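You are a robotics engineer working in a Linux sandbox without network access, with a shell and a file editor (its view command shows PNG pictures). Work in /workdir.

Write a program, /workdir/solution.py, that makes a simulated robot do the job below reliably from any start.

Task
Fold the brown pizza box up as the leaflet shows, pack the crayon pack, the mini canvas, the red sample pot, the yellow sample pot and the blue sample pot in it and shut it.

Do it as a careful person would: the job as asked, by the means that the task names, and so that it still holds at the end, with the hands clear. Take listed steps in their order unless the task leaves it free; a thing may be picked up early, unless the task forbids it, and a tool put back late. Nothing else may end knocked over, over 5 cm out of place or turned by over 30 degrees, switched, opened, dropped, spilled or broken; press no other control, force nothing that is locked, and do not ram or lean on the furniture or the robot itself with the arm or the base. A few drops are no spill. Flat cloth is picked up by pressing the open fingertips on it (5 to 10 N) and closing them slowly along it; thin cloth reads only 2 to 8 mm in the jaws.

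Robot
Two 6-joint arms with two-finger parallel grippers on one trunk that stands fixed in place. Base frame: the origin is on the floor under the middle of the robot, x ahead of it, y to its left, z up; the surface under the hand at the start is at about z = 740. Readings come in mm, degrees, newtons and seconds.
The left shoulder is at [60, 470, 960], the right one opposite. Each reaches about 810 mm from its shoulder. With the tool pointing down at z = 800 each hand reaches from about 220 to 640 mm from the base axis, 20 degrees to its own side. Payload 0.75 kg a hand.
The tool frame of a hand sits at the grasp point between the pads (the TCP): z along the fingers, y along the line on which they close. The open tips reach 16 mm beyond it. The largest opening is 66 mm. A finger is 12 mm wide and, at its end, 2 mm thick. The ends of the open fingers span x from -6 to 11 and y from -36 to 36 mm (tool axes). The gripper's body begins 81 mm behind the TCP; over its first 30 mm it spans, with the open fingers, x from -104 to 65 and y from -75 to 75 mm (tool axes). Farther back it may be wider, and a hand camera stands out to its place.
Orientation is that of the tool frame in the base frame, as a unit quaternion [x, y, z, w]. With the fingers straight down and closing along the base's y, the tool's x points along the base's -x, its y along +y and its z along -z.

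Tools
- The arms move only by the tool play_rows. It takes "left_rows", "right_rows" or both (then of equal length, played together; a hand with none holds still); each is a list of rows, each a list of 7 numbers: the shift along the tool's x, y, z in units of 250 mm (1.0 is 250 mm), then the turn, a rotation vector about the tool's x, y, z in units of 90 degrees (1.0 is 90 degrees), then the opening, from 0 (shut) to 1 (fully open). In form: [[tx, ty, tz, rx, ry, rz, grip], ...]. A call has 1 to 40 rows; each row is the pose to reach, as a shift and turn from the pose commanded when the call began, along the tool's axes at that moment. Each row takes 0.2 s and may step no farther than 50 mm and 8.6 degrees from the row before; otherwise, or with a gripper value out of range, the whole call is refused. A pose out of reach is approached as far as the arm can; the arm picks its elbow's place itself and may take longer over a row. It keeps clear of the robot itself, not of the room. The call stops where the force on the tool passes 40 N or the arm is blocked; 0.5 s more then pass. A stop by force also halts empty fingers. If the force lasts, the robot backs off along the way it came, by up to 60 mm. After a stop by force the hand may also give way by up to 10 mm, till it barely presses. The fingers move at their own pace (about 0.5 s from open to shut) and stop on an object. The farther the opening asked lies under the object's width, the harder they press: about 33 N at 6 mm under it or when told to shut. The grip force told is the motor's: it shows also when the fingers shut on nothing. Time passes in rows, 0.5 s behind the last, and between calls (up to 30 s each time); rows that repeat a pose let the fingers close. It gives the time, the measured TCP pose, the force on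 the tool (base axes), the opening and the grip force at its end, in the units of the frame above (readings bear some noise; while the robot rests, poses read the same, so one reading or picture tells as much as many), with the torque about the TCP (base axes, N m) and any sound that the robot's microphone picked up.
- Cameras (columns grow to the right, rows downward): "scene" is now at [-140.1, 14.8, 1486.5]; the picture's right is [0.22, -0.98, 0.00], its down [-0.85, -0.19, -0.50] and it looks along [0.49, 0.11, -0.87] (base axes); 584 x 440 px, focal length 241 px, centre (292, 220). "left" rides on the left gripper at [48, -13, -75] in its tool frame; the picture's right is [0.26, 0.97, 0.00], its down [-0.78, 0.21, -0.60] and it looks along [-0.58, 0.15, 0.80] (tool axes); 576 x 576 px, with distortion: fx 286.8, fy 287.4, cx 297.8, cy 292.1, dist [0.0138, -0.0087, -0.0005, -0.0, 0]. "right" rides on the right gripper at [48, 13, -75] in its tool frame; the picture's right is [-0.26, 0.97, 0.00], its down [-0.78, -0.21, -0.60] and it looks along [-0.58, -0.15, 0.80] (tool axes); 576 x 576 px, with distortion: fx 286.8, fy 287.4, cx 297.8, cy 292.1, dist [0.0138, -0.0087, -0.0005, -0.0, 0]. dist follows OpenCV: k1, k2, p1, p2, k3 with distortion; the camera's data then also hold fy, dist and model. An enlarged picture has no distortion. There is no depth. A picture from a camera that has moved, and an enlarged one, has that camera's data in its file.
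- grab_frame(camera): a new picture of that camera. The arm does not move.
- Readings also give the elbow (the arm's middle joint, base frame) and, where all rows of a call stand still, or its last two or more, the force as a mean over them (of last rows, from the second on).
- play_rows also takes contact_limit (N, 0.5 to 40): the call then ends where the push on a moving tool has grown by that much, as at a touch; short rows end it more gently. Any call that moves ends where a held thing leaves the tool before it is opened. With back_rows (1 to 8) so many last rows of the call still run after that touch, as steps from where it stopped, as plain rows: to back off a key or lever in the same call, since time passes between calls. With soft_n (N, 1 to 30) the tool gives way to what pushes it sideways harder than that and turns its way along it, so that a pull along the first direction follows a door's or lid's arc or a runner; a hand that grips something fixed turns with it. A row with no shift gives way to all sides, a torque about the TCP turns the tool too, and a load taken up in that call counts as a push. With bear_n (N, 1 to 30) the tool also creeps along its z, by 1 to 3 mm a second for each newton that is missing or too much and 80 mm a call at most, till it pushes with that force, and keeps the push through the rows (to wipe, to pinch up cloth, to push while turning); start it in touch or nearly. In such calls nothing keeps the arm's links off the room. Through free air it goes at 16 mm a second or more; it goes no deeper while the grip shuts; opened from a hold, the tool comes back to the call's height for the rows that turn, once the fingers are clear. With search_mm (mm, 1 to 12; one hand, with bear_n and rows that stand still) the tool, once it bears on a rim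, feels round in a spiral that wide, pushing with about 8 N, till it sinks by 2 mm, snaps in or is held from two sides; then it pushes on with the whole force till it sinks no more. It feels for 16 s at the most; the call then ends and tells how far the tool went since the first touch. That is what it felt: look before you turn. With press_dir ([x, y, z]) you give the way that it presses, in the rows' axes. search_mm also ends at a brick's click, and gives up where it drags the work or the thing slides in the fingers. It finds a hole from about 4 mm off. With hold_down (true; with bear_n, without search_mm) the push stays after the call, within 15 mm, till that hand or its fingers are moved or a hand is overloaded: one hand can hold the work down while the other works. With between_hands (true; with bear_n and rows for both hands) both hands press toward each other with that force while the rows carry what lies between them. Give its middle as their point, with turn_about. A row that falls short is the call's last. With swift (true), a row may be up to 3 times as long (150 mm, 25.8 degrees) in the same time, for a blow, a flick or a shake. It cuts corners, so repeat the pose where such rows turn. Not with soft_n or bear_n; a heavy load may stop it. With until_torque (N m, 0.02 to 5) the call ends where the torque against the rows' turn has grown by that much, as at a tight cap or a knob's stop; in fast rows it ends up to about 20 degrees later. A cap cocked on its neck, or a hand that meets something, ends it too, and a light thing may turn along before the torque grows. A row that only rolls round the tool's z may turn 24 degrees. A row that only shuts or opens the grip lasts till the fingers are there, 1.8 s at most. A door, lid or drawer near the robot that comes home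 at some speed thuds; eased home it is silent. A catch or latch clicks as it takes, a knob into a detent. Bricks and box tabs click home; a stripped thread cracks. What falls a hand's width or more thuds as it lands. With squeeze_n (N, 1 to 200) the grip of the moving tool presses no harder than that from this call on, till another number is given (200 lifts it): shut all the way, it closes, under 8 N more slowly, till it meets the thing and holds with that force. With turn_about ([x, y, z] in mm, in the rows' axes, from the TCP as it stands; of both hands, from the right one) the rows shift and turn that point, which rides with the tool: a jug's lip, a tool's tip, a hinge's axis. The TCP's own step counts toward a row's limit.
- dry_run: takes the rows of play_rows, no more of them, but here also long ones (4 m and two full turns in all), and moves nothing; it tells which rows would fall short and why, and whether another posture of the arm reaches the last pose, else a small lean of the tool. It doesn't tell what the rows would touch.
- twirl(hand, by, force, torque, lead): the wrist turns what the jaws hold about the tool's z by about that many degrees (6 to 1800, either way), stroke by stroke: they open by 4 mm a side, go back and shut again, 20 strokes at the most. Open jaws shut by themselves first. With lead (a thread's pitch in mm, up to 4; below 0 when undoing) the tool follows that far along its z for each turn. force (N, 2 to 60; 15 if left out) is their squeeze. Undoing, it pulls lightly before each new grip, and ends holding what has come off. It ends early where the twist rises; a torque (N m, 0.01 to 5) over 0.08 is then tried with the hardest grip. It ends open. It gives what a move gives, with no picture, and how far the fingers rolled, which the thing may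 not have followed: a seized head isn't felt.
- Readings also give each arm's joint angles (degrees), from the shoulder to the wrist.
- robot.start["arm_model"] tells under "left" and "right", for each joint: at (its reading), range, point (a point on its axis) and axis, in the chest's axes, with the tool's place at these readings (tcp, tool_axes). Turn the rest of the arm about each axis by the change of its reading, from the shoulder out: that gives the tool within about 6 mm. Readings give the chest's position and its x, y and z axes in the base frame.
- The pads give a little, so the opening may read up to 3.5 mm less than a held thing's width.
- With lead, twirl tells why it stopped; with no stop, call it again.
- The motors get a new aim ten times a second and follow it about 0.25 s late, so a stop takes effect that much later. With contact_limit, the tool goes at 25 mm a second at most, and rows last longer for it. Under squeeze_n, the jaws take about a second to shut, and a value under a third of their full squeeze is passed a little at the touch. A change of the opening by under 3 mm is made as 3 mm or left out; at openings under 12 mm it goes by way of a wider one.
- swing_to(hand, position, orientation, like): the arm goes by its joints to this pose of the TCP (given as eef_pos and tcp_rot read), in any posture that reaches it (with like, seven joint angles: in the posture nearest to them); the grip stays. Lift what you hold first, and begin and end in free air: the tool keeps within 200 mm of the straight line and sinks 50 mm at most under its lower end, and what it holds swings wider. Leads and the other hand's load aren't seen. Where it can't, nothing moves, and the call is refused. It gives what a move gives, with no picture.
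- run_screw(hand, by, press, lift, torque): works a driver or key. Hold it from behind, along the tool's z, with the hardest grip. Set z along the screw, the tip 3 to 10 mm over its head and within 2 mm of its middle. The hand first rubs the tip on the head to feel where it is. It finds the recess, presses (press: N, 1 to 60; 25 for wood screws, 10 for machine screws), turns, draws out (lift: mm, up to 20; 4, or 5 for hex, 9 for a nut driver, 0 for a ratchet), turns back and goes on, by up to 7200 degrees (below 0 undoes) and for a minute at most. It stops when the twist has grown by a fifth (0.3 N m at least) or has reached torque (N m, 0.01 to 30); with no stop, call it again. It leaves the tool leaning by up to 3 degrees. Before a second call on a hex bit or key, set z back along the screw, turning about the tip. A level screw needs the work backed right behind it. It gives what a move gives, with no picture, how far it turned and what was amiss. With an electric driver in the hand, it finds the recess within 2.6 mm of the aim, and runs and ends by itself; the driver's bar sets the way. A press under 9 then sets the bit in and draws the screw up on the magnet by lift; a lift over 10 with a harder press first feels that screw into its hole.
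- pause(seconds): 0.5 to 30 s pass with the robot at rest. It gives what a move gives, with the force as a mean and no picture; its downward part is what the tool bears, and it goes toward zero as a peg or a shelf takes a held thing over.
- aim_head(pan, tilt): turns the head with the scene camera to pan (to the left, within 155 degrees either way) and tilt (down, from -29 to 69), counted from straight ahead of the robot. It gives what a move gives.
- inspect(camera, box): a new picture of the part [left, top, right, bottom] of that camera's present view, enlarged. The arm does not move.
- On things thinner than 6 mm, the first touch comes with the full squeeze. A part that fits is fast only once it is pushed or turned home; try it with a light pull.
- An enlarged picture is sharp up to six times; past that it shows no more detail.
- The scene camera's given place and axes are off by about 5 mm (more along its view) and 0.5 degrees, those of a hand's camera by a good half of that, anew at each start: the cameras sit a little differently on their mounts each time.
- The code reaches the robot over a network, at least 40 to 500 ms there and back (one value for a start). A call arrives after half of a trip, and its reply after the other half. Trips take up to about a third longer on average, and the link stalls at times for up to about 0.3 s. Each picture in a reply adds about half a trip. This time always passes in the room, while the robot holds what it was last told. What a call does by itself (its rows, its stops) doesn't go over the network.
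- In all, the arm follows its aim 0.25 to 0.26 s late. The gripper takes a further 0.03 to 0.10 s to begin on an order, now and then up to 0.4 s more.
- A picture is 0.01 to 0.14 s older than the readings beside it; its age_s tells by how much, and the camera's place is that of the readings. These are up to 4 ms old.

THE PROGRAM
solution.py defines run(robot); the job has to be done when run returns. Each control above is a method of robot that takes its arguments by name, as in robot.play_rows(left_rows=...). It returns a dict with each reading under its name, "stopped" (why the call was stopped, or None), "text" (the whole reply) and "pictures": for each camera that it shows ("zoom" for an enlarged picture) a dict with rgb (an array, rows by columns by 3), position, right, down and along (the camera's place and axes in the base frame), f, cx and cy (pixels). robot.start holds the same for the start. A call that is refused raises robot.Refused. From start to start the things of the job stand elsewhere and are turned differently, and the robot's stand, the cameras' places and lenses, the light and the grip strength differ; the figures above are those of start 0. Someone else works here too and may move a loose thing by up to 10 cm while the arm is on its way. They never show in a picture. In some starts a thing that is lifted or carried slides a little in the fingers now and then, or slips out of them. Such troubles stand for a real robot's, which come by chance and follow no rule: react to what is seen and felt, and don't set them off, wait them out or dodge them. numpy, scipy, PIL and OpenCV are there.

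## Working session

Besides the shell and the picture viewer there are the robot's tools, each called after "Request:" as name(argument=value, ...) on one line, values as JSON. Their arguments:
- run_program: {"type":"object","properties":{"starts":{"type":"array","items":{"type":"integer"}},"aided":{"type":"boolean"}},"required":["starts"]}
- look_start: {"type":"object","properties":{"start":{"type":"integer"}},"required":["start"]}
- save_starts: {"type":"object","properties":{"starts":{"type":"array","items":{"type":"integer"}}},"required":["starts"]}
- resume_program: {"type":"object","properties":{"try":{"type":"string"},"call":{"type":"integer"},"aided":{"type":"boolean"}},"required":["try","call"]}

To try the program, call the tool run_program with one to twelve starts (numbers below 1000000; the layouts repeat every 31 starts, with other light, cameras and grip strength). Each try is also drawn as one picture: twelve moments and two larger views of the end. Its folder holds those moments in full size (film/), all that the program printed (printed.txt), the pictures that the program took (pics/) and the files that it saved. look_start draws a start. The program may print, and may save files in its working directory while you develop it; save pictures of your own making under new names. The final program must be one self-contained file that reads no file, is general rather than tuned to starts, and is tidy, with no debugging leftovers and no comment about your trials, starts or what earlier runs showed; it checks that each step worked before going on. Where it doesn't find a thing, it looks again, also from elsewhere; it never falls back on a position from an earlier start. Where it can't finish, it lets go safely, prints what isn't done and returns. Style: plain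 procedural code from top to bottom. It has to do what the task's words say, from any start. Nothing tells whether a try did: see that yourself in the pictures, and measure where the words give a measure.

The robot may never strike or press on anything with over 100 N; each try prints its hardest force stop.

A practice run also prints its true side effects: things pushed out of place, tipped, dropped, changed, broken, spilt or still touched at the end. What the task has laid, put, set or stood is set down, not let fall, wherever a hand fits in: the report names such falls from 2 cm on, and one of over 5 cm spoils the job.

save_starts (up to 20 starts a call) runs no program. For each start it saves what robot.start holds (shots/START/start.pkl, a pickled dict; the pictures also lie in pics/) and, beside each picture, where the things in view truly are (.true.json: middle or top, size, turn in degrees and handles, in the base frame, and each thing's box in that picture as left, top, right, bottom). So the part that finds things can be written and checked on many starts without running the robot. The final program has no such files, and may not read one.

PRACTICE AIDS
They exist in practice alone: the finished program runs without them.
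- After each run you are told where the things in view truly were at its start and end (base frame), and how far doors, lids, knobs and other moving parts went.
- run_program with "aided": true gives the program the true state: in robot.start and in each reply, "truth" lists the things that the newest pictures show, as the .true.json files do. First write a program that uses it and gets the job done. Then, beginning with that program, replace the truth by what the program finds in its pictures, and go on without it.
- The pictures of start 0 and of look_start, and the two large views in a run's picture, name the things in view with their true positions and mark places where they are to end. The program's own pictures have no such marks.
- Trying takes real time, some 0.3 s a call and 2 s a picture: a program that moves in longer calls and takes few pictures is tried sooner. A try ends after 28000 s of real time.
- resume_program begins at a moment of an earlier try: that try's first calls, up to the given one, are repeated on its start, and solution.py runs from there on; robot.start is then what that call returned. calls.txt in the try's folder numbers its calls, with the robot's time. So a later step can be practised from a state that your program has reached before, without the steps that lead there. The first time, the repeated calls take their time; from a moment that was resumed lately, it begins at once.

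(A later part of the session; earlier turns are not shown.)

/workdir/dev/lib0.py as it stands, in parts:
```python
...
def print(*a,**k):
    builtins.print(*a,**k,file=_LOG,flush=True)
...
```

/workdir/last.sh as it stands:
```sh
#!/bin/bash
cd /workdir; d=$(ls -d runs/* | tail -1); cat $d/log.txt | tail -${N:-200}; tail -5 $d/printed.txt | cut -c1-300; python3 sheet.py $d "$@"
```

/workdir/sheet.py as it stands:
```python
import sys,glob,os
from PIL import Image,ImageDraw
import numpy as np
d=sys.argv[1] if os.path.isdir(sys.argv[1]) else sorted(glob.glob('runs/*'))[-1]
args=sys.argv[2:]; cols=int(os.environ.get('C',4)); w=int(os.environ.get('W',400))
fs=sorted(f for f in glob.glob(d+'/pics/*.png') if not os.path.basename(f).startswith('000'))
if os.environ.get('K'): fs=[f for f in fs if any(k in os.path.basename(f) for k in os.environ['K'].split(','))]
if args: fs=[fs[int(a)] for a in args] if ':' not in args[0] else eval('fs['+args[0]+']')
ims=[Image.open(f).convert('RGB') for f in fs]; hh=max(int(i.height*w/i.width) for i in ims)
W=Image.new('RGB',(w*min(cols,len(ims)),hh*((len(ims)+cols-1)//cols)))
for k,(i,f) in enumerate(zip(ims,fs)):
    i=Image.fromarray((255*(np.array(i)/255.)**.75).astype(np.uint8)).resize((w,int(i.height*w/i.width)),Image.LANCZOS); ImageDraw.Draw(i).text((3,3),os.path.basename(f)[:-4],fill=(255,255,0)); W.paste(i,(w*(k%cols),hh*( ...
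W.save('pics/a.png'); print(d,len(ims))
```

```bash
cd /workdir; K=left,zoom C=4 W=320 ./last.sh
```

```text
#4  box ([407.0, 136.0, 741.0], -9.0, 0) {'left side': 18.5}
#5  l p [286.9 152.9 758.8] err [-1.6  1.1 -1. ] dR [ 0.2  0.  -0.4] F [-1.3  2.  -1.3] g 59.8 0.0
#7 pinch l p [287.9 152.2 760.1] err [-0.6  0.4  0.4] dR [ 0.  -0.  -0.3] F [-0.6 -1.6  2.4] g 36.0 5.4
#7  box ([408.0, 136.0, 741.0], -9.0, 0) {'left side': 19.0}
#8 to 30 l p [283.3 153.2 769.7] err [-0.8  0.8  0.2] dR [-0.1 -0.2 -0.2] F [-1.1 -0.5  1.5] g 22.6 0.1
#8  box ([411.0, 136.0, 741.0], -8.0, 0) {'left side': 19.9}
#9 to 45 l p [287.3 152.  779.9] err [-0.2  0.  -0.1] dR [-0.  -0.1  0. ] F [ 0.5 -0.7  0.1] g 0.0 0.1
#9  box ([417.0, 136.0, 741.0], -8.0, 0) {'left side': 19.8}
#11 to 60 l p [295.  151.1 788.1] err [-0.2  0.5 -0.1] dR [ 0.1 -0.1 -0. ] F [-1.1  1.5 -0.2] g 0.0 0.2
#11  box ([417.0, 136.0, 741.0], -8.0, 0) {'left side': 19.8}
#12 to 75 l p [305.8 149.5 794.8] err [0.5 0.5 1.6] dR [ 0.  -0.1 -0.1] F [-0.5  0.9 -0.6] g 0.0 0.0
#12  box ([417.0, 136.0, 741.0], -8.0, 0) {'left side': 19.8}
#13 to 90 l p [316.5 147.5 795.8] err [-0.2  0.2  0.8] dR [ 0.2  0.  -0.2] F [-1.6  1.3 -0.1] g 0.0 0.0
#13  box ([417.0, 136.0, 741.0], -8.0, 0) {'left side': 19.8}
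#15 open box ([417.0, 136.0, 741.0], -8.0, 0) {'left side': 19.8}
#16 free box ([417.0, 136.0, 741.0], -8.0, 0) {'left side': 19.8}
#17 free box ([417.0, 136.0, 741.0], -8.0, 0) {'left side': 19.8}
#19 pinch l p [311.  145.  756.2] err [ 1.9 -2.7  4. ] dR [-0.4 -0.4  0.2] F [-1.9  2.7  5.8] g 46.2 7.4
#19  box ([426.0, 135.0, 741.0], -7.0, 0) {'left side': 18.9}
  STOP stopped in row 3 (left hand): the held thing left the tool; the commanded pose is now the measured one
#20 to 110 l p [302.  147.1 770.1] err [0. 0. 0.] dR [0. 0. 0.] F [-0.6  0.4 -0.3] g 25.1 0.0
#20  box ([430.0, 136.0, 741.0], -7.0, 0) {'left side': 19.9}
#24 free box ([437.0, 135.0, 741.0], -6.0, 0) {'left side': 19.8}
#25 free box ([437.0, 135.0, 741.0], -6.0, 0) {'left side': 19.8}
#27 pinch l p [330.9 137.  761.3] err [ 2.3 -4.9  9.1] dR [-1.1 -0.6 -0.5] F [-0.6  0.8  0.4] g 0.0 17.2
#27  box ([461.0, 139.0, 741.0], -2.0, 0) {'left side': 7.6}
#28 to 130 l p [378.  136.  783.6] err [ 3.2 -2.5  8.1] dR [-0.6 -0.5  0.1] F [ 0.1 -1.  -0.4] g 0.0 17.3
#28  box ([455.0, 139.0, 741.0], -3.0, 0) {'left side': 13.6}
#30 held box ([455.0, 139.0, 741.0], -3.0, 0) {'left side': 13.6}
#33 free box ([455.0, 139.0, 741.0], -3.0, 0) {'left side': 13.6}
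#34 free box ([455.0, 139.0, 741.0], -3.0, 0) {'left side': 13.6}
#36 pinch l p [361.8 130.7 756.6] err [ 2.7 -5.7  9.6] dR [-0.9 -0.6 -0.1] F [-1.4  2.4  0.1] g 0.0 0.8
#36  box ([485.0, 137.0, 741.0], -1.0, 0) {'left side': 0.9, 'left lid wing': 0.7}
    return play({hand: trace(hand, way, step)}, **options)
                       ~~~~~^^^^^^^^^^^^^^^^^
  File "solution.py", line 192, in trace
    raise GiveUp('the %s arm cannot follow its way' % hand)
<run_path>.GiveUp: the left arm cannot follow its way
runs/011_start1 6
```

View /workdir/pics/a.png

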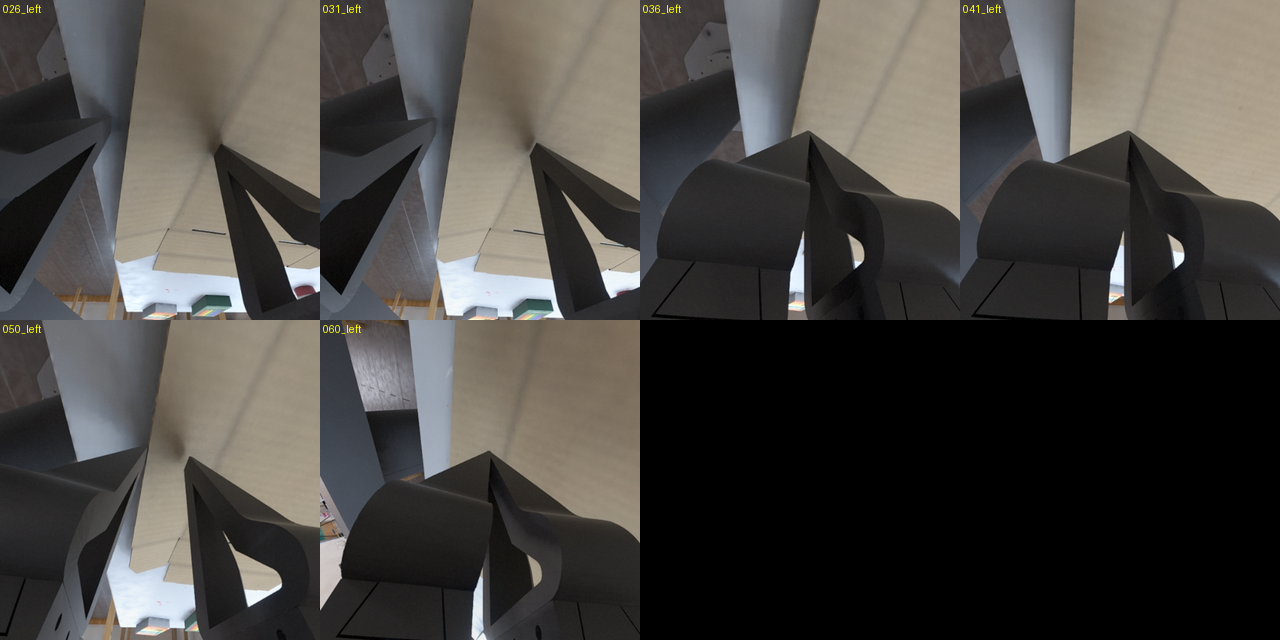

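```bash
cd /workdir && ls && ls dev && cat dev/a_base.py && cat dev/b_move.py
```

```text
dev
last.sh
mk.sh
pics
runs
sheet.py
shots
solution.py
start0
stats.py
a_base.py
b_move.py
cal.pkl
dbg.py
dims.py
e1.py
e2.py
e3.py
e4.py
flat.py
kin.py
lib0.py
poses.npy
rect.py
t1.py
t2.py
t3.py
t4.py
t5.py
t6.py
t7.py
import time
import cv2
import numpy as np
from scipy.spatial.transform import Rotation

HANDS = ('left', 'right')
SIDE = {'left': -1, 'right': 1}
TABLE = 740.0
UP = np.array([0., 0., 1.])
DOWN = np.diag([-1., 1., -1.])
S = {}


class GiveUp(Exception):
    """A step cannot be done."""


# ---------------------------------------------------------------- geometry

def vec(*a):
    return np.array(a, float)


def unit(v):
    v = np.asarray(v, float)
    return v / np.linalg.norm(v)


def turn(rotvec):
    """Rotation matrix of a rotation vector given in degrees."""
    return cv2.Rodrigues(np.radians(np.asarray(rotvec, float)))[0]


def turn_of(R):
    return np.degrees(Rotation.from_matrix(R).as_rotvec())


def rx(a):
    c, s = np.cos(np.radians(a)), np.sin(np.radians(a))
    return np.array([[1, 0, 0], [0, c, -s], [0, s, c]])


def ry(a):
    c, s = np.cos(np.radians(a)), np.sin(np.radians(a))
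    return np.array([[c, 0, s], [0, 1, 0], [-s, 0, c]])


def rz(a):
    c, s = np.cos(np.radians(a)), np.sin(np.radians(a))
    return np.array([[c, -s, 0], [s, c, 0], [0, 0, 1]])


def heading(v):
    return np.degrees(np.arctan2(v[1], v[0]))


def wrap(a):
    return (a + 180) % 360 - 180


def frame(z, y):
    """Tool axes with the fingers along z, closing as nearly as possible along y."""
    z = unit(z)
    x = unit(np.cross(y, z))
    return np.c_[x, np.cross(z, x), z]


# ---------------------------------------------------------------- arm model

LIMITS = np.array([[-175, 175], [-104, 70], [2, 178], [-175, 175], [-105, 126], [-175, 175]], float)
FLANGE = np.array([[0, 0, 1], [0, 1, 0], [-1, 0, 0.]])
UPPER_ARM, FOREARM, HAND = vec(60, 0, 300), 300., 200.


def shoulder(hand):
    return vec(60, -470 * SIDE[hand], 960)


def chain(hand, q):
    """A point and the axis of each joint, and the TCP's place and axes."""
    s, sh = SIDE[hand], shoulder(hand)
    R1 = rz(s * q[0])
    R2 = R1 @ ry(q[1])
    R3 = R2 @ ry(q[2] - 90)
    R4 = R3 @ rx(s * q[3])
    R5 = R4 @ ry(q[4])
    R6 = R5 @ rx(s * q[5])
    elbow = sh + R2 @ UPPER_ARM
    wrist = elbow + R3[:, 0] * FOREARM
    axes = np.array([s * UP, R1[:, 1], R1[:, 1], s * R3[:, 0], R4[:, 1], s * R5[:, 0]])
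    return np.array([sh, sh, elbow, wrist, wrist, wrist]), axes, wrist + HAND * R6[:, 0], R6 @ FLANGE


def forward(hand, q):
    return chain(hand, q)[2:]


def inverse(hand, p, R, flip=False):
    """Joint angles (elbow up) for a TCP pose, or None beyond the arm's length."""
    s = SIDE[hand]
    d = p - HAND * R[:, 2] - shoulder(hand)
    r, a = np.hypot(d[0], d[1]), np.linalg.norm(UPPER_ARM)
    far = np.hypot(r, d[2])
    c = (a * a + far * far - FOREARM ** 2) / (2 * a * far)
    if abs(c) > 1:
        return None
    rise = np.arctan2(d[2], r) + np.arccos(c)
    q1 = np.degrees(np.arctan2(UPPER_ARM[2], UPPER_ARM[0]) - rise)
    pitch = -np.degrees(np.arctan2(d[2] - a * np.sin(rise), r - a * np.cos(rise)))
    M = (rz(heading(d)) @ ry(pitch)).T @ R @ FLANGE.T
    f = -1 if flip else 1
    return vec(s * heading(d), q1, pitch - q1 + 90,
               s * np.degrees(np.arctan2(f * M[1, 0], -f * M[2, 0])),
               f * np.degrees(np.arccos(np.clip(M[0, 0], -1, 1))),
               s * np.degrees(np.arctan2(f * M[0, 1], f * M[0, 2])))


def joint_room(q):
    return -99. if q is None else min((q - LIMITS[:, 0]).min(), (LIMITS[:, 1] - q).min())


def friction_band(hand, q):
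    """Middle and half width of the lead that the command needs over each joint to move it."""
    points, axes, p, R = chain(hand, q)
    lever = -np.cross(p - 120 * R[:, 2] - points, UP)
    lever = (lever * axes).sum(1) / 300
    middle = vec(0, -0.13 - 0.90 * lever[1], -0.2 * lever[2], -2.4 * lever[3], -0.07 - 1.2 * lever[4], 0)
    return middle, vec(0.18, 0.62 + 0.34 * abs(lever[1]), 0.42, 0.2, 0.27, 0.2)


# ---------------------------------------------------------------- motion

def call(name, **args):
    reply = getattr(S['robot'], name)(**args)
    if 'left_eef_pos' in reply:
        S['now'] = reply
    hook(name, reply)
    return reply


def read_pose(hand):
    now = S['now']
    return np.array(now[hand + '_eef_pos'], float), Rotation.from_quat(now[hand + '_tcp_rot']).as_matrix()


def read_joints(hand):
    return np.delete(np.array(S['now'][hand + '_joint angles'], float), 2)


def joints(hand):
    """The joint angles as they are believed truly to be."""
    return read_joints(hand) + S['offset'][hand]


def pose(hand):
    return forward(hand, joints(hand))


def aim(hand):
    return forward(hand, S['aim'][hand])


def opening(hand):
    return S['now'][hand + '_grip_width']


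def start_motion(robot):
    S.update(robot=robot, now=robot.start, offset={h: np.zeros(6) for h in HANDS})
    S.update(aim={h: joints(h) for h in HANDS}, lean={h: np.zeros(6) for h in HANDS},
             command={h: read_pose(h) for h in HANDS}, grip={h: min(66., opening(h)) for h in HANDS})


def command_for(hand, q, lean):
    middle, half = friction_band(hand, q)
    return forward(hand, q - S['offset'][hand] + middle + half * lean)


def trace(hand, way, step=15., q=None, grip=None):
    """Joint angles and openings along straight lines through the (place, axes, opening) points of a way."""
    q = S['aim'][hand] if q is None else q
    grip = S['grip'][hand] if grip is None else grip
    p0, R0 = forward(hand, q)
    steps = []
    for point in way:
        p, R, g = (tuple(point) + (None, None))[:3]
        p, R, g = p0 if p is None else p, R0 if R is None else R, grip if g is None else g
        swing = turn_of(R0.T @ R)
        n = max(1, int(np.ceil(max(np.linalg.norm(p - p0) / step, np.linalg.norm(swing) / min(5.5, step / 2.5)) - 1e-6)))
        for t in np.arange(1, n + 1) / n:
            new = inverse(hand, p0 + t * (p - p0), R0 @ turn(t * swing), q[4] < 0)
            if joint_room(new) < 0 or abs(new - q).max() > 40:
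                raise GiveUp('the %s arm cannot follow its way' % hand)
            q = new
            steps.append((q, grip + t * (g - grip)))
        p0, R0, grip = p, R, g
    return steps


def play(tracks, rest=True, **options):
    """Play joint tracks, leading each joint by its friction. Returns why it was stopped, if it was."""
    length = max(len(t) for t in tracks.values())
    poses = {}
    for hand, track in tracks.items():
        q, lean = S['aim'][hand], S['lean'][hand]
        track = track + [track[-1]] * (length - len(track) + (2 if rest else 0))
        poses[hand] = []
        for i, (new, grip) in enumerate(track):
            lean = np.clip(lean + (new - q) / 0.12, -1, 1) * (i < length + 1)
            q = new
            poses[hand].append(command_for(hand, q, lean) + (grip, q, lean))
    for first in range(0, len(poses[hand]), 40):
        args = {}
        for hand in tracks:
            p0, R0 = S['command'][hand]
            args[hand + '_rows'] = [np.r_[R0.T @ (p - p0) / 250, turn_of(R0.T @ R) / 90, np.clip(g / 66, 0, 1)].tolist()
                                    for p, R, g, _, _ in poses[hand][first:first + 40]]
        reply = call('play_rows', **args, **options)
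        for hand in tracks:
            p, R, S['grip'][hand], S['aim'][hand], S['lean'][hand] = poses[hand][first:first + 40][-1]
            S['command'][hand] = p, R
            if reply['stopped']:
                S['command'][hand], S['aim'][hand], S['lean'][hand] = read_pose(hand), joints(hand), np.zeros(6)
        if reply['stopped']:
            return reply['stopped']
    return None


def move(hand, *way, step=15., **options):
    return play({hand: trace(hand, way, step)}, **options)


def jump(hand, p, R):
    """A free move by the joints, which also fixes the commanded pose anew."""
    q = inverse(hand, p, R)
    place, axes = command_for(hand, q, np.zeros(6))
    call('swing_to', hand=hand, position=place.tolist(), orientation=Rotation.from_matrix(axes).as_quat().tolist(),
         like=np.insert(q - S['offset'][hand], 2, 0).tolist())
    S['command'][hand], S['aim'][hand], S['lean'][hand] = (place, axes), q, np.zeros(6)
```

```bash
cd /workdir && cat dev/dbg.py && cat dev/e4.py && cat last.sh mk.sh sheet.py && ls runs/011_start1 runs/011_start1/film && cat shots/1/pics/*scene.true.json | head -c 5000
```

```text
import pickle, builtins
np.set_printoptions(precision=1, suppress=True, linewidth=200)
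_LOG = []
def log(*a):
    if not _LOG: _LOG.append(open('log.txt', 'a'))
    builtins.print(*a, file=_LOG[0], flush=True)
def hook(name, r):
    S['calls'] = S.get('calls', 0) + 1
    if r.get('truth'):
        S['truth'] = {t['name'].replace('brown pizza box', 'box'): t for t in r['truth']}
        S.setdefault('all', {}).update(S['truth'])
    if r.get('stopped'): log('  STOP', r['stopped'][:150])
    for l in r.get('text', '').split('\n'):
        if any(w in l for w in ('sound', 'heard', 'out of reach', 'click', 'thud', 'kept')): log('  >>', l[:200])
def st(h, tag=''):
    p, R = pose(h); a, A = aim(h); r = S['now']
    log(f"#{S['calls']}", tag, h[0], 'p', p, 'err', p - a, 'dR', turn_of(R @ A.T), 'F', np.array(r[h + '_ft_force']), 'g', r[h + '_grip_width'], r[h + '_grasp_force'])
def ang(tag=''):
    T = S['truth']; b = T.get('box')
    log(f"#{S['calls']}", tag, 'box', b and (b['centre'], b['yaw'], b['tilt']), {k[4:]: t['now'] for k, t in T.items() if 'now' in t and abs(t['now']) > 0.5})
def keep(pic, name):
    pickle.dump(dict(pic=pic, r={k: v for k, v in S['now'].items() if k != 'pictures'}, truth=S.get('truth')), open(name + '.pkl', 'wb'))
    return pic
def grab(c, name=None):
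    p = call('grab_frame', camera=c)['pictures'][c]
    return keep(p, name) if name else p
def zoom(P, size, name=None):
    if 'scene' not in S: S['scene'] = grab('scene')
    sc = S['scene']; d = P - sc['position']; z = d @ sc['along']; u, v = sc['cx'] + sc['f'] * (d @ sc['right']) / z, sc['cy'] + sc['f'] * (d @ sc['down']) / z
    w = size * sc['f'] / np.linalg.norm(d) / 2
    p = call('inspect', camera='scene', box=[int(u - w), int(v - w * .75), int(u + w), int(v + w * .75)])['pictures']['zoom']
    return keep(p, name) if name else p
def B(u, v, z=0):
    b = S['box']; return rz(b[2]) @ vec(u, v, z) + [b[0], b[1], TABLE]
def Bd(u, v, z=0): return rz(S['box'][2]) @ vec(u, v, z)
def tbox():
    b = S['all']['box']; S['box'] = vec(b['centre'][0], b['centre'][1], b['yaw'])
def run(robot):
    start_motion(robot); hook('',robot.start)
    S['offset']['left']=vec(-0.14,0.34,-0.2,-0.14,0.39,0.62); S['offset']['right']=vec(1.95,-0.72,1.1,-3.09,-2.82,-1.2)
    h='left'; S['aim'][h]=joints(h); tbox(); S['box']=vec(407,136,-8.8)
    R=frame(-UP,Bd(1,0))
    move(h,(aim(h)[0]+3*UP,None,66),step=3)
    jump(h,B(-114,0,50),R); grab('scene'); ang(); tbox()
    def at(th,d,g,lean=0,L=51):
        # flap at th; its edge d up the outer finger's face; tool leaning inward by lean
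        A=turn(Bd(0,1)*lean)@R
        e=B(-91-L*np.cos(np.radians(th)),0,1+L*np.sin(np.radians(th)))
        gg=d/np.tan(np.radians(min(90,th-lean)))
        return e+A@vec(-3,gg/2,d-16),A,g
    def ramp(a,b,d=13): return [at(t,d,0,max(0,t-90)) for t in np.linspace(a,b,int(abs(b-a)/8)+2)[1:]]
    p,A,g=at(18,13,66); move(h,(p+20*UP,A,60),(p,A,60),step=8); st(h); grab(h)
    move(h,(p,A,0),(p,A,0),(p,A,0),(p,A,0),(p,A,0),squeeze_n=8); st(h,'pinch'); ang()
    a=18
    for b in(30,45,60,75,90):
        move(h,*ramp(a,b),step=8); a=b; st(h,f'to {b}'); ang()
        if b in(45,90): grab(h)
    move(h,(None,None,66),(None,None,66),(None,None,66)); ang('open'); 
    p=B(-91-14,0,36); move(h,(p+50*UP,R,66)); ang('free'); grab('scene'); ang('free'); tbox()
    for top in(110,130,150):
        th=S['truth']['box left side']['now']; p,A,g=at(th,22,66)
        move(h,(p+30*UP,A,66),(p,A,66),step=8); move(h,*[(p,A,0)]*6,squeeze_n=10); st(h,'pinch'); ang()
        move(h,*ramp(th,top,22),step=10); st(h,f'to {top}'); ang(); grab(h)
        if top==130: call('pause',seconds=15); ang('held')
        move(h,*ramp(top,85,22),step=12); move(h,*[(None,None,66)]*3); move(h,(B(-105,0,90),R,66)); ang('free'); grab('scene'); ang('free'); tbox()
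    call('pause',seconds=20); ang('later')
    zoom(B(-100,0,20),350)
#!/bin/bash
cd /workdir; d=$(ls -d runs/* | tail -1); cat $d/log.txt | tail -${N:-200}; tail -5 $d/printed.txt | cut -c1-300; python3 sheet.py $d "$@"
#!/bin/bash
cd /workdir; cat "$@" > solution.py; python3 -c "import ast;ast.parse(open('/workdir/solution.py').read())"
import sys,glob,os
from PIL import Image,ImageDraw
import numpy as np
d=sys.argv[1] if os.path.isdir(sys.argv[1]) else sorted(glob.glob('runs/*'))[-1]
args=sys.argv[2:]; cols=int(os.environ.get('C',4)); w=int(os.environ.get('W',400))
fs=sorted(f for f in glob.glob(d+'/pics/*.png') if not os.path.basename(f).startswith('000'))
if os.environ.get('K'): fs=[f for f in fs if any(k in os.path.basename(f) for k in os.environ['K'].split(','))]
if args: fs=[fs[int(a)] for a in args] if ':' not in args[0] else eval('fs['+args[0]+']')
ims=[Image.open(f).convert('RGB') for f in fs]; hh=max(int(i.height*w/i.width) for i in ims)
W=Image.new('RGB',(w*min(cols,len(ims)),hh*((len(ims)+cols-1)//cols)))
for k,(i,f) in enumerate(zip(ims,fs)):
    i=Image.fromarray((255*(np.array(i)/255.)**.75).astype(np.uint8)).resize((w,int(i.height*w/i.width)),Image.LANCZOS); ImageDraw.Draw(i).text((3,3),os.path.basename(f)[:-4],fill=(255,255,0)); W.paste(i,(w*(k%cols),hh*(k//cols)))
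W.save('pics/a.png'); print(d,len(ims))
runs/011_start1:
calls.txt
film
film.png
log.txt
pics
printed.txt
solution.py

runs/011_start1/film:
00_0s.png
01_12s.png
02_24s.png
03_29s.png
04_36s.png
05_51s.png
06_56s.png
07_70s.png
08_81s.png
09_102s.png
10_109s.png
11_119s.png
{"time_s": 0.0, "things": [{"name": "brown pizza box", "centre": [380.0, 59.0, 741.0], "size": [182.0, 189.0, 2.0], "yaw": -8.0, "tilt": 0, "foot_top_z": [740.0, 742.0], "box": [210, 266, 269, 315]}, {"name": "crayon pack", "centre": [418.0, -220.0, 748.0], "size": [50.0, 92.0, 17.0], "yaw": -6.0, "tilt": 0, "foot_top_z": [740.0, 757.0], "box": [302, 257, 328, 273]}, {"name": "brown pizza box inside", "top": [380.0, 60.0, 742.0], "size": [156.0, 156.0], "yaw": -8.0}, {"name": "mini canvas", "centre": [317.0, -277.0, 748.0], "size": [51.0, 76.0, 16.0], "yaw": -21.0, "tilt": 0, "foot_top_z": [740.0, 756.0], "box": [327, 276, 350, 294]}, {"name": "red sample pot", "centre": [566.0, -125.0, 749.0], "size": [34.0, 34.0, 19.0], "yaw": -114.0, "tilt": 0, "foot_top_z": [740.0, 759.0], "box": [279, 236, 287, 245]}, {"name": "yellow sample pot", "centre": [537.0, -236.0, 749.0], "size": [34.0, 34.0, 19.0], "yaw": -144.0, "tilt": 0, "foot_top_z": [740.0, 759.0], "box": [307, 237, 315, 245]}, {"name": "blue sample pot", "centre": [608.0, -263.0, 749.0], "size": [34.0, 34.0, 19.0], "yaw": -45.0, "tilt": 0, "foot_top_z": [740.0, 759.0], "box": [309, 224, 316, 232]}, {"name": "brown pizza box front wall", "centre": [362.0, -61.0, 741.0], "moves": "turns", "axis": [-0.99, 0.15, 0.0], "pivot": [366.0, -35.0, 741.0], "now": -0.0, "shut_open": [90.0, 0.0], "box": [268, 265, 284, 311]}, {"name": "brown pizza box left side", "centre": [264.0, 76.0, 741.0], "moves": "turns", "axis": [0.15, 0.99, 0.0], "pivot": [289.0, 72.0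, 741.0], "now": -0.0, "shut_open": [90.0, 0.0], "box": [208, 311, 268, 331]}, {"name": "brown pizza box wall top", "centre": [358.0, -89.0, 741.0], "moves": "turns", "axis": [-0.99, 0.15, 0.0], "pivot": [358.0, -86.0, 741.0], "now": -0.0, "shut_open": [90.0, 0.0], "box": [282, 266, 285, 310]}, {"name": "brown pizza box left front ear", "centre": [246.0, -44.0, 741.0], "handles": [[253.0, -68.0, 741.0]], "moves": "turns", "axis": [-0.99, 0.15, 0.0], "pivot": [250.0, -15.0, 741.0], "now": -0.0, "shut_open": [90.0, 0.0], "box": [267, 311, 286, 326]}, {"name": "brown pizza box right side", "centre": [495.0, 42.0, 741.0], "moves": "turns", "axis": [-0.15, -0.99, 0.0], "pivot": [470.0, 46.0, 741.0], "now": 0.0, "shut_open": [90.0, 0.0], "box": [219, 255, 268, 268]}, {"name": "brown pizza box inner wall", "centre": [354.0, -116.0, 741.0], "handles": [[351.0, -134.0, 741.0]], "moves": "turns", "axis": [-0.99, 0.15, 0.0], "pivot": [357.0, -91.0, 741.0], "now": -0.0, "shut_open": [90.0, 0.0], "box": [283, 265, 301, 309]}, {"name": "brown pizza box back wall", "centre": [397.0, 178.0, 741.0], "moves": "turns", "axis": [0.99, -0.15, 0.0], "pivot": [393.0, 152.0, 741.0], "now": -0.0, "shut_open": [90.0, 0.0], "box": [193, 269, 218, 316]}, {"name": "brown pizza box right front ear", "centre": [477.0, -78.0, 741.0], "handles": [[470.0, -100.0, 741.0]], "moves": "turns", "axis": [-0.99, 0.15, 0.0], "pivot": [482.0, -49.0, 741.0], "now": -0.0, "shut_open": [90.0, 0.0], "box": [268, 255, 284, 266]}, {"name": "brown pizza box left back ear", "centre": [282.0, 195.0, 741.0], "handles": [[295.0, 214.0, 741.0]], "moves": "turns", "axis": [0.99, -0.15, 0.0], "pivot": [277.0, 167.0, 741.0], "now": 0.0, "shut_open": [90.0, 0.0], "box": [190, 315, 210, 331]}]}
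```

View /workdir/start0/pics/000_scene.png

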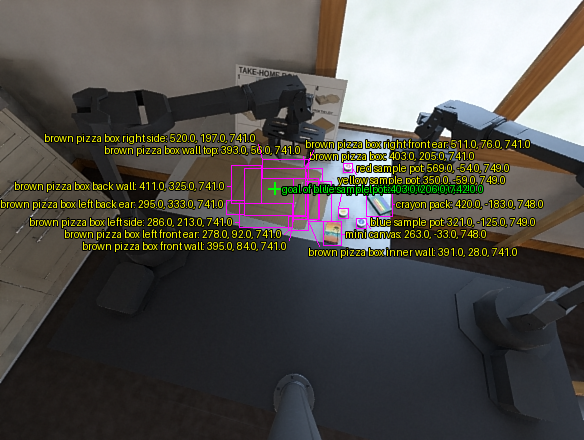

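View /workdir/runs/011_start1/film.png

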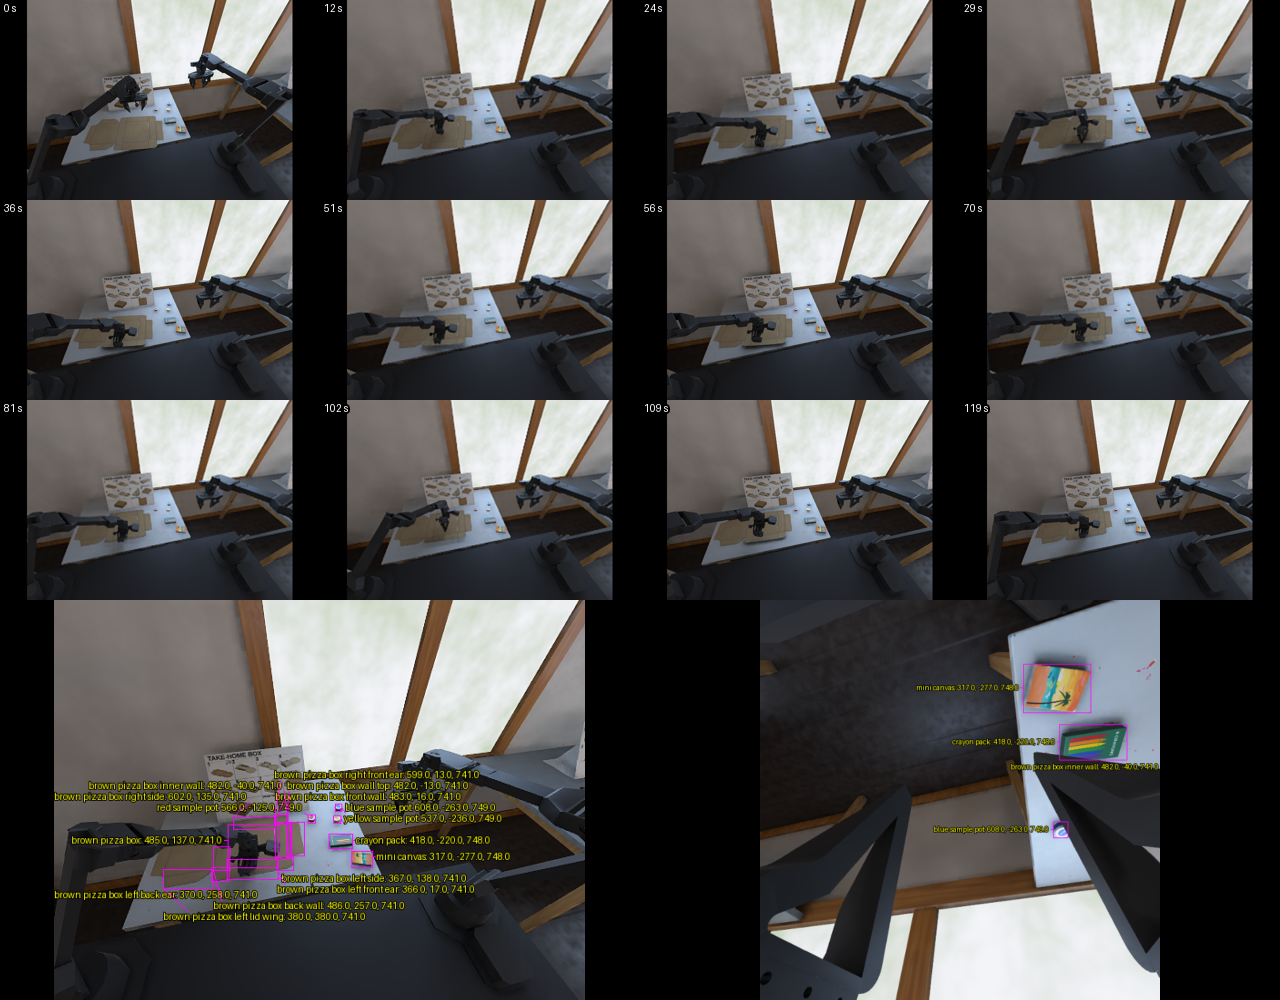

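```bash
cd /workdir && cat runs/011_start1/log.txt; cat runs/011_start1/calls.txt | cut -c1-150; cat runs/010_start1/calls.txt | cut -c1-120; ls pics; python3 -c "
import numpy as np; np.set_printoptions(precision=0,suppress=True); print(np.c_[np.arange(31),np.load('dev/poses.npy')])"
```

```text
#4  box ([407.0, 136.0, 741.0], -9.0, 0) {'left side': 18.5}
#5  l p [286.9 152.9 758.8] err [-1.6  1.1 -1. ] dR [ 0.2  0.  -0.4] F [-1.3  2.  -1.3] g 59.8 0.0
#7 pinch l p [287.9 152.2 760.1] err [-0.6  0.4  0.4] dR [ 0.  -0.  -0.3] F [-0.6 -1.6  2.4] g 36.0 5.4
#7  box ([408.0, 136.0, 741.0], -9.0, 0) {'left side': 19.0}
#8 to 30 l p [283.3 153.2 769.7] err [-0.8  0.8  0.2] dR [-0.1 -0.2 -0.2] F [-1.1 -0.5  1.5] g 22.6 0.1
#8  box ([411.0, 136.0, 741.0], -8.0, 0) {'left side': 19.9}
#9 to 45 l p [287.3 152.  779.9] err [-0.2  0.  -0.1] dR [-0.  -0.1  0. ] F [ 0.5 -0.7  0.1] g 0.0 0.1
#9  box ([417.0, 136.0, 741.0], -8.0, 0) {'left side': 19.8}
#11 to 60 l p [295.  151.1 788.1] err [-0.2  0.5 -0.1] dR [ 0.1 -0.1 -0. ] F [-1.1  1.5 -0.2] g 0.0 0.2
#11  box ([417.0, 136.0, 741.0], -8.0, 0) {'left side': 19.8}
#12 to 75 l p [305.8 149.5 794.8] err [0.5 0.5 1.6] dR [ 0.  -0.1 -0.1] F [-0.5  0.9 -0.6] g 0.0 0.0
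#12  box ([417.0, 136.0, 741.0], -8.0, 0) {'left side': 19.8}
#13 to 90 l p [316.5 147.5 795.8] err [-0.2  0.2  0.8] dR [ 0.2  0.  -0.2] F [-1.6  1.3 -0.1] g 0.0 0.0
#13  box ([417.0, 136.0, 741.0], -8.0, 0) {'left side': 19.8}
#15 open box ([417.0, 136.0, 741.0], -8.0, 0) {'left side': 19.8}
#16 free box ([417.0, 136.0, 741.0], -8.0, 0) {'left side': 19.8}
#17 free box ([417.0, 136.0, 741.0], -8.0, 0) {'left side': 19.8}
#19 pinch l p [311.  145.  756.2] err [ 1.9 -2.7  4. ] dR [-0.4 -0.4  0.2] F [-1.9  2.7  5.8] g 46.2 7.4
#19  box ([426.0, 135.0, 741.0], -7.0, 0) {'left side': 18.9}
  STOP stopped in row 3 (left hand): the held thing left the tool; the commanded pose is now the measured one
#20 to 110 l p [302.  147.1 770.1] err [0. 0. 0.] dR [0. 0. 0.] F [-0.6  0.4 -0.3] g 25.1 0.0
#20  box ([430.0, 136.0, 741.0], -7.0, 0) {'left side': 19.9}
#24 free box ([437.0, 135.0, 741.0], -6.0, 0) {'left side': 19.8}
#25 free box ([437.0, 135.0, 741.0], -6.0, 0) {'left side': 19.8}
#27 pinch l p [330.9 137.  761.3] err [ 2.3 -4.9  9.1] dR [-1.1 -0.6 -0.5] F [-0.6  0.8  0.4] g 0.0 17.2
#27  box ([461.0, 139.0, 741.0], -2.0, 0) {'left side': 7.6}
#28 to 130 l p [378.  136.  783.6] err [ 3.2 -2.5  8.1] dR [-0.6 -0.5  0.1] F [ 0.1 -1.  -0.4] g 0.0 17.3
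#28  box ([455.0, 139.0, 741.0], -3.0, 0) {'left side': 13.6}
#30 held box ([455.0, 139.0, 741.0], -3.0, 0) {'left side': 13.6}
#33 free box ([455.0, 139.0, 741.0], -3.0, 0) {'left side': 13.6}
#34 free box ([455.0, 139.0, 741.0], -3.0, 0) {'left side': 13.6}
#36 pinch l p [361.8 130.7 756.6] err [ 2.7 -5.7  9.6] dR [-0.9 -0.6 -0.1] F [-1.4  2.4  0.1] g 0.0 0.8
#36  box ([485.0, 137.0, 741.0], -1.0, 0) {'left side': 0.9, 'left lid wing': 0.7}
1 1.5 s swing_to
2 3.6 s swing_to
3 5.6 s play_rows
4 8.2 s play_rows
5 12.2 s play_rows
6 14.9 s play_rows
7 15.0 s grab_frame
8 17.9 s play_rows
9 20.0 s play_rows
10 20.1 s grab_frame
11 21.7 s play_rows
12 23.8 s play_rows
13 25.6 s play_rows
14 27.4 s play_rows
15 29.0 s play_rows
16 29.1 s grab_frame
17 30.5 s play_rows
18 34.1 s play_rows
19 34.2 s grab_frame
20 35.4 s play_rows
21 36.3 s swing_to
22 36.4 s grab_frame
23 38.4 s play_rows
24 38.5 s grab_frame
25 45.3 s play_rows
26 46.7 s play_rows
27 48.1 s play_rows
28 48.2 s grab_frame
29 49.6 s play_rows
30 51.0 s play_rows
31 52.4 s play_rows
32 52.5 s grab_frame
33 54.5 s play_rows
34 56.1 s play_rows
35 56.2 s grab_frame
36 59.2 s play_rows
37 63.4 s play_rows
38 65.2 s play_rows
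39 65.3 s grab_frame
40 68.2 s play_rows
41 70.1 s play_rows
42 71.9 s play_rows
43 72.0 s grab_frame
44 75.2 s play_rows
45 81.4 s play_rows
46 86.2 s play_rows
47 86.3 s grab_frame
48 102.0 s pause
49 105.3 s play_rows
50 107.3 s play_rows
51 109.1 s play_rows
52 109.2 s grab_frame
53 112.6 s play_rows
54 118.8 s play_rows
1 1.5 s swing_to
2 3.6 s swing_to
3 5.6 s play_rows
4 8.2 s play_rows
5 12.2 s play_rows
6 14.9 s play_rows
7 15.0 s grab_frame
8 17.9 s play_rows
9 20.0 s play_rows
10 20.1 s grab_frame
11 21.7 s play_rows
12 23.8 s play_rows
13 25.6 s play_rows
14 27.4 s play_rows
15 29.0 s play_rows
16 29.1 s grab_frame
17 30.5 s play_rows
18 34.1 s play_rows
19 34.2 s grab_frame
20 35.9 s play_rows
21 37.8 s play_rows
22 39.2 s play_rows
23 40.6 s play_rows
24 42.0 s play_rows
25 43.3 s play_rows
26 43.4 s grab_frame
27 45.0 s play_rows
28 45.1 s grab_frame
29 45.2 s inspect
a.png
b.png
leaf.png
leaf2.png
m0.png
m12.png
m24.png
rect.png
[[  0. 403. 205.  -4.]
 [  1. 380.  59.  -8.]
 [  2. 379.  78. -13.]
 [  3. 381. 171.   9.]
 [  4. 376. 114.  -9.]
 [  5. 304.  65.   5.]
 [  6. 326. 185.  16.]
 [  7. 375. 156.  -6.]
 [  8. 457.  23.   2.]
 [  9. 481. 172.   4.]
 [ 10. 375.  28.  10.]
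 [ 11. 300.   1. -10.]
 [ 12. 358. 145.  -6.]
 [ 13. 319. 113. -11.]
 [ 14. 400.  38.  28.]
 [ 15. 365. 156.  22.]
 [ 16. 284.  23.  -3.]
 [ 17. 401.  60.  17.]
 [ 18. 380. 133.  14.]
 [ 19. 321.  91. -13.]
 [ 20. 379.  99.   3.]
 [ 21. 326. 166.  11.]
 [ 22. 452. 217.   6.]
 [ 23. 364. 104.  12.]
 [ 24. 284. 141.   2.]
 [ 25. 461. 178. -11.]
 [ 26. 348. 162.  38.]
 [ 27. 459.  16.  -6.]
 [ 28. 434. 345.  17.]
 [ 29. 360.  97.  10.]
 [ 30. 384. 145.  29.]]
```

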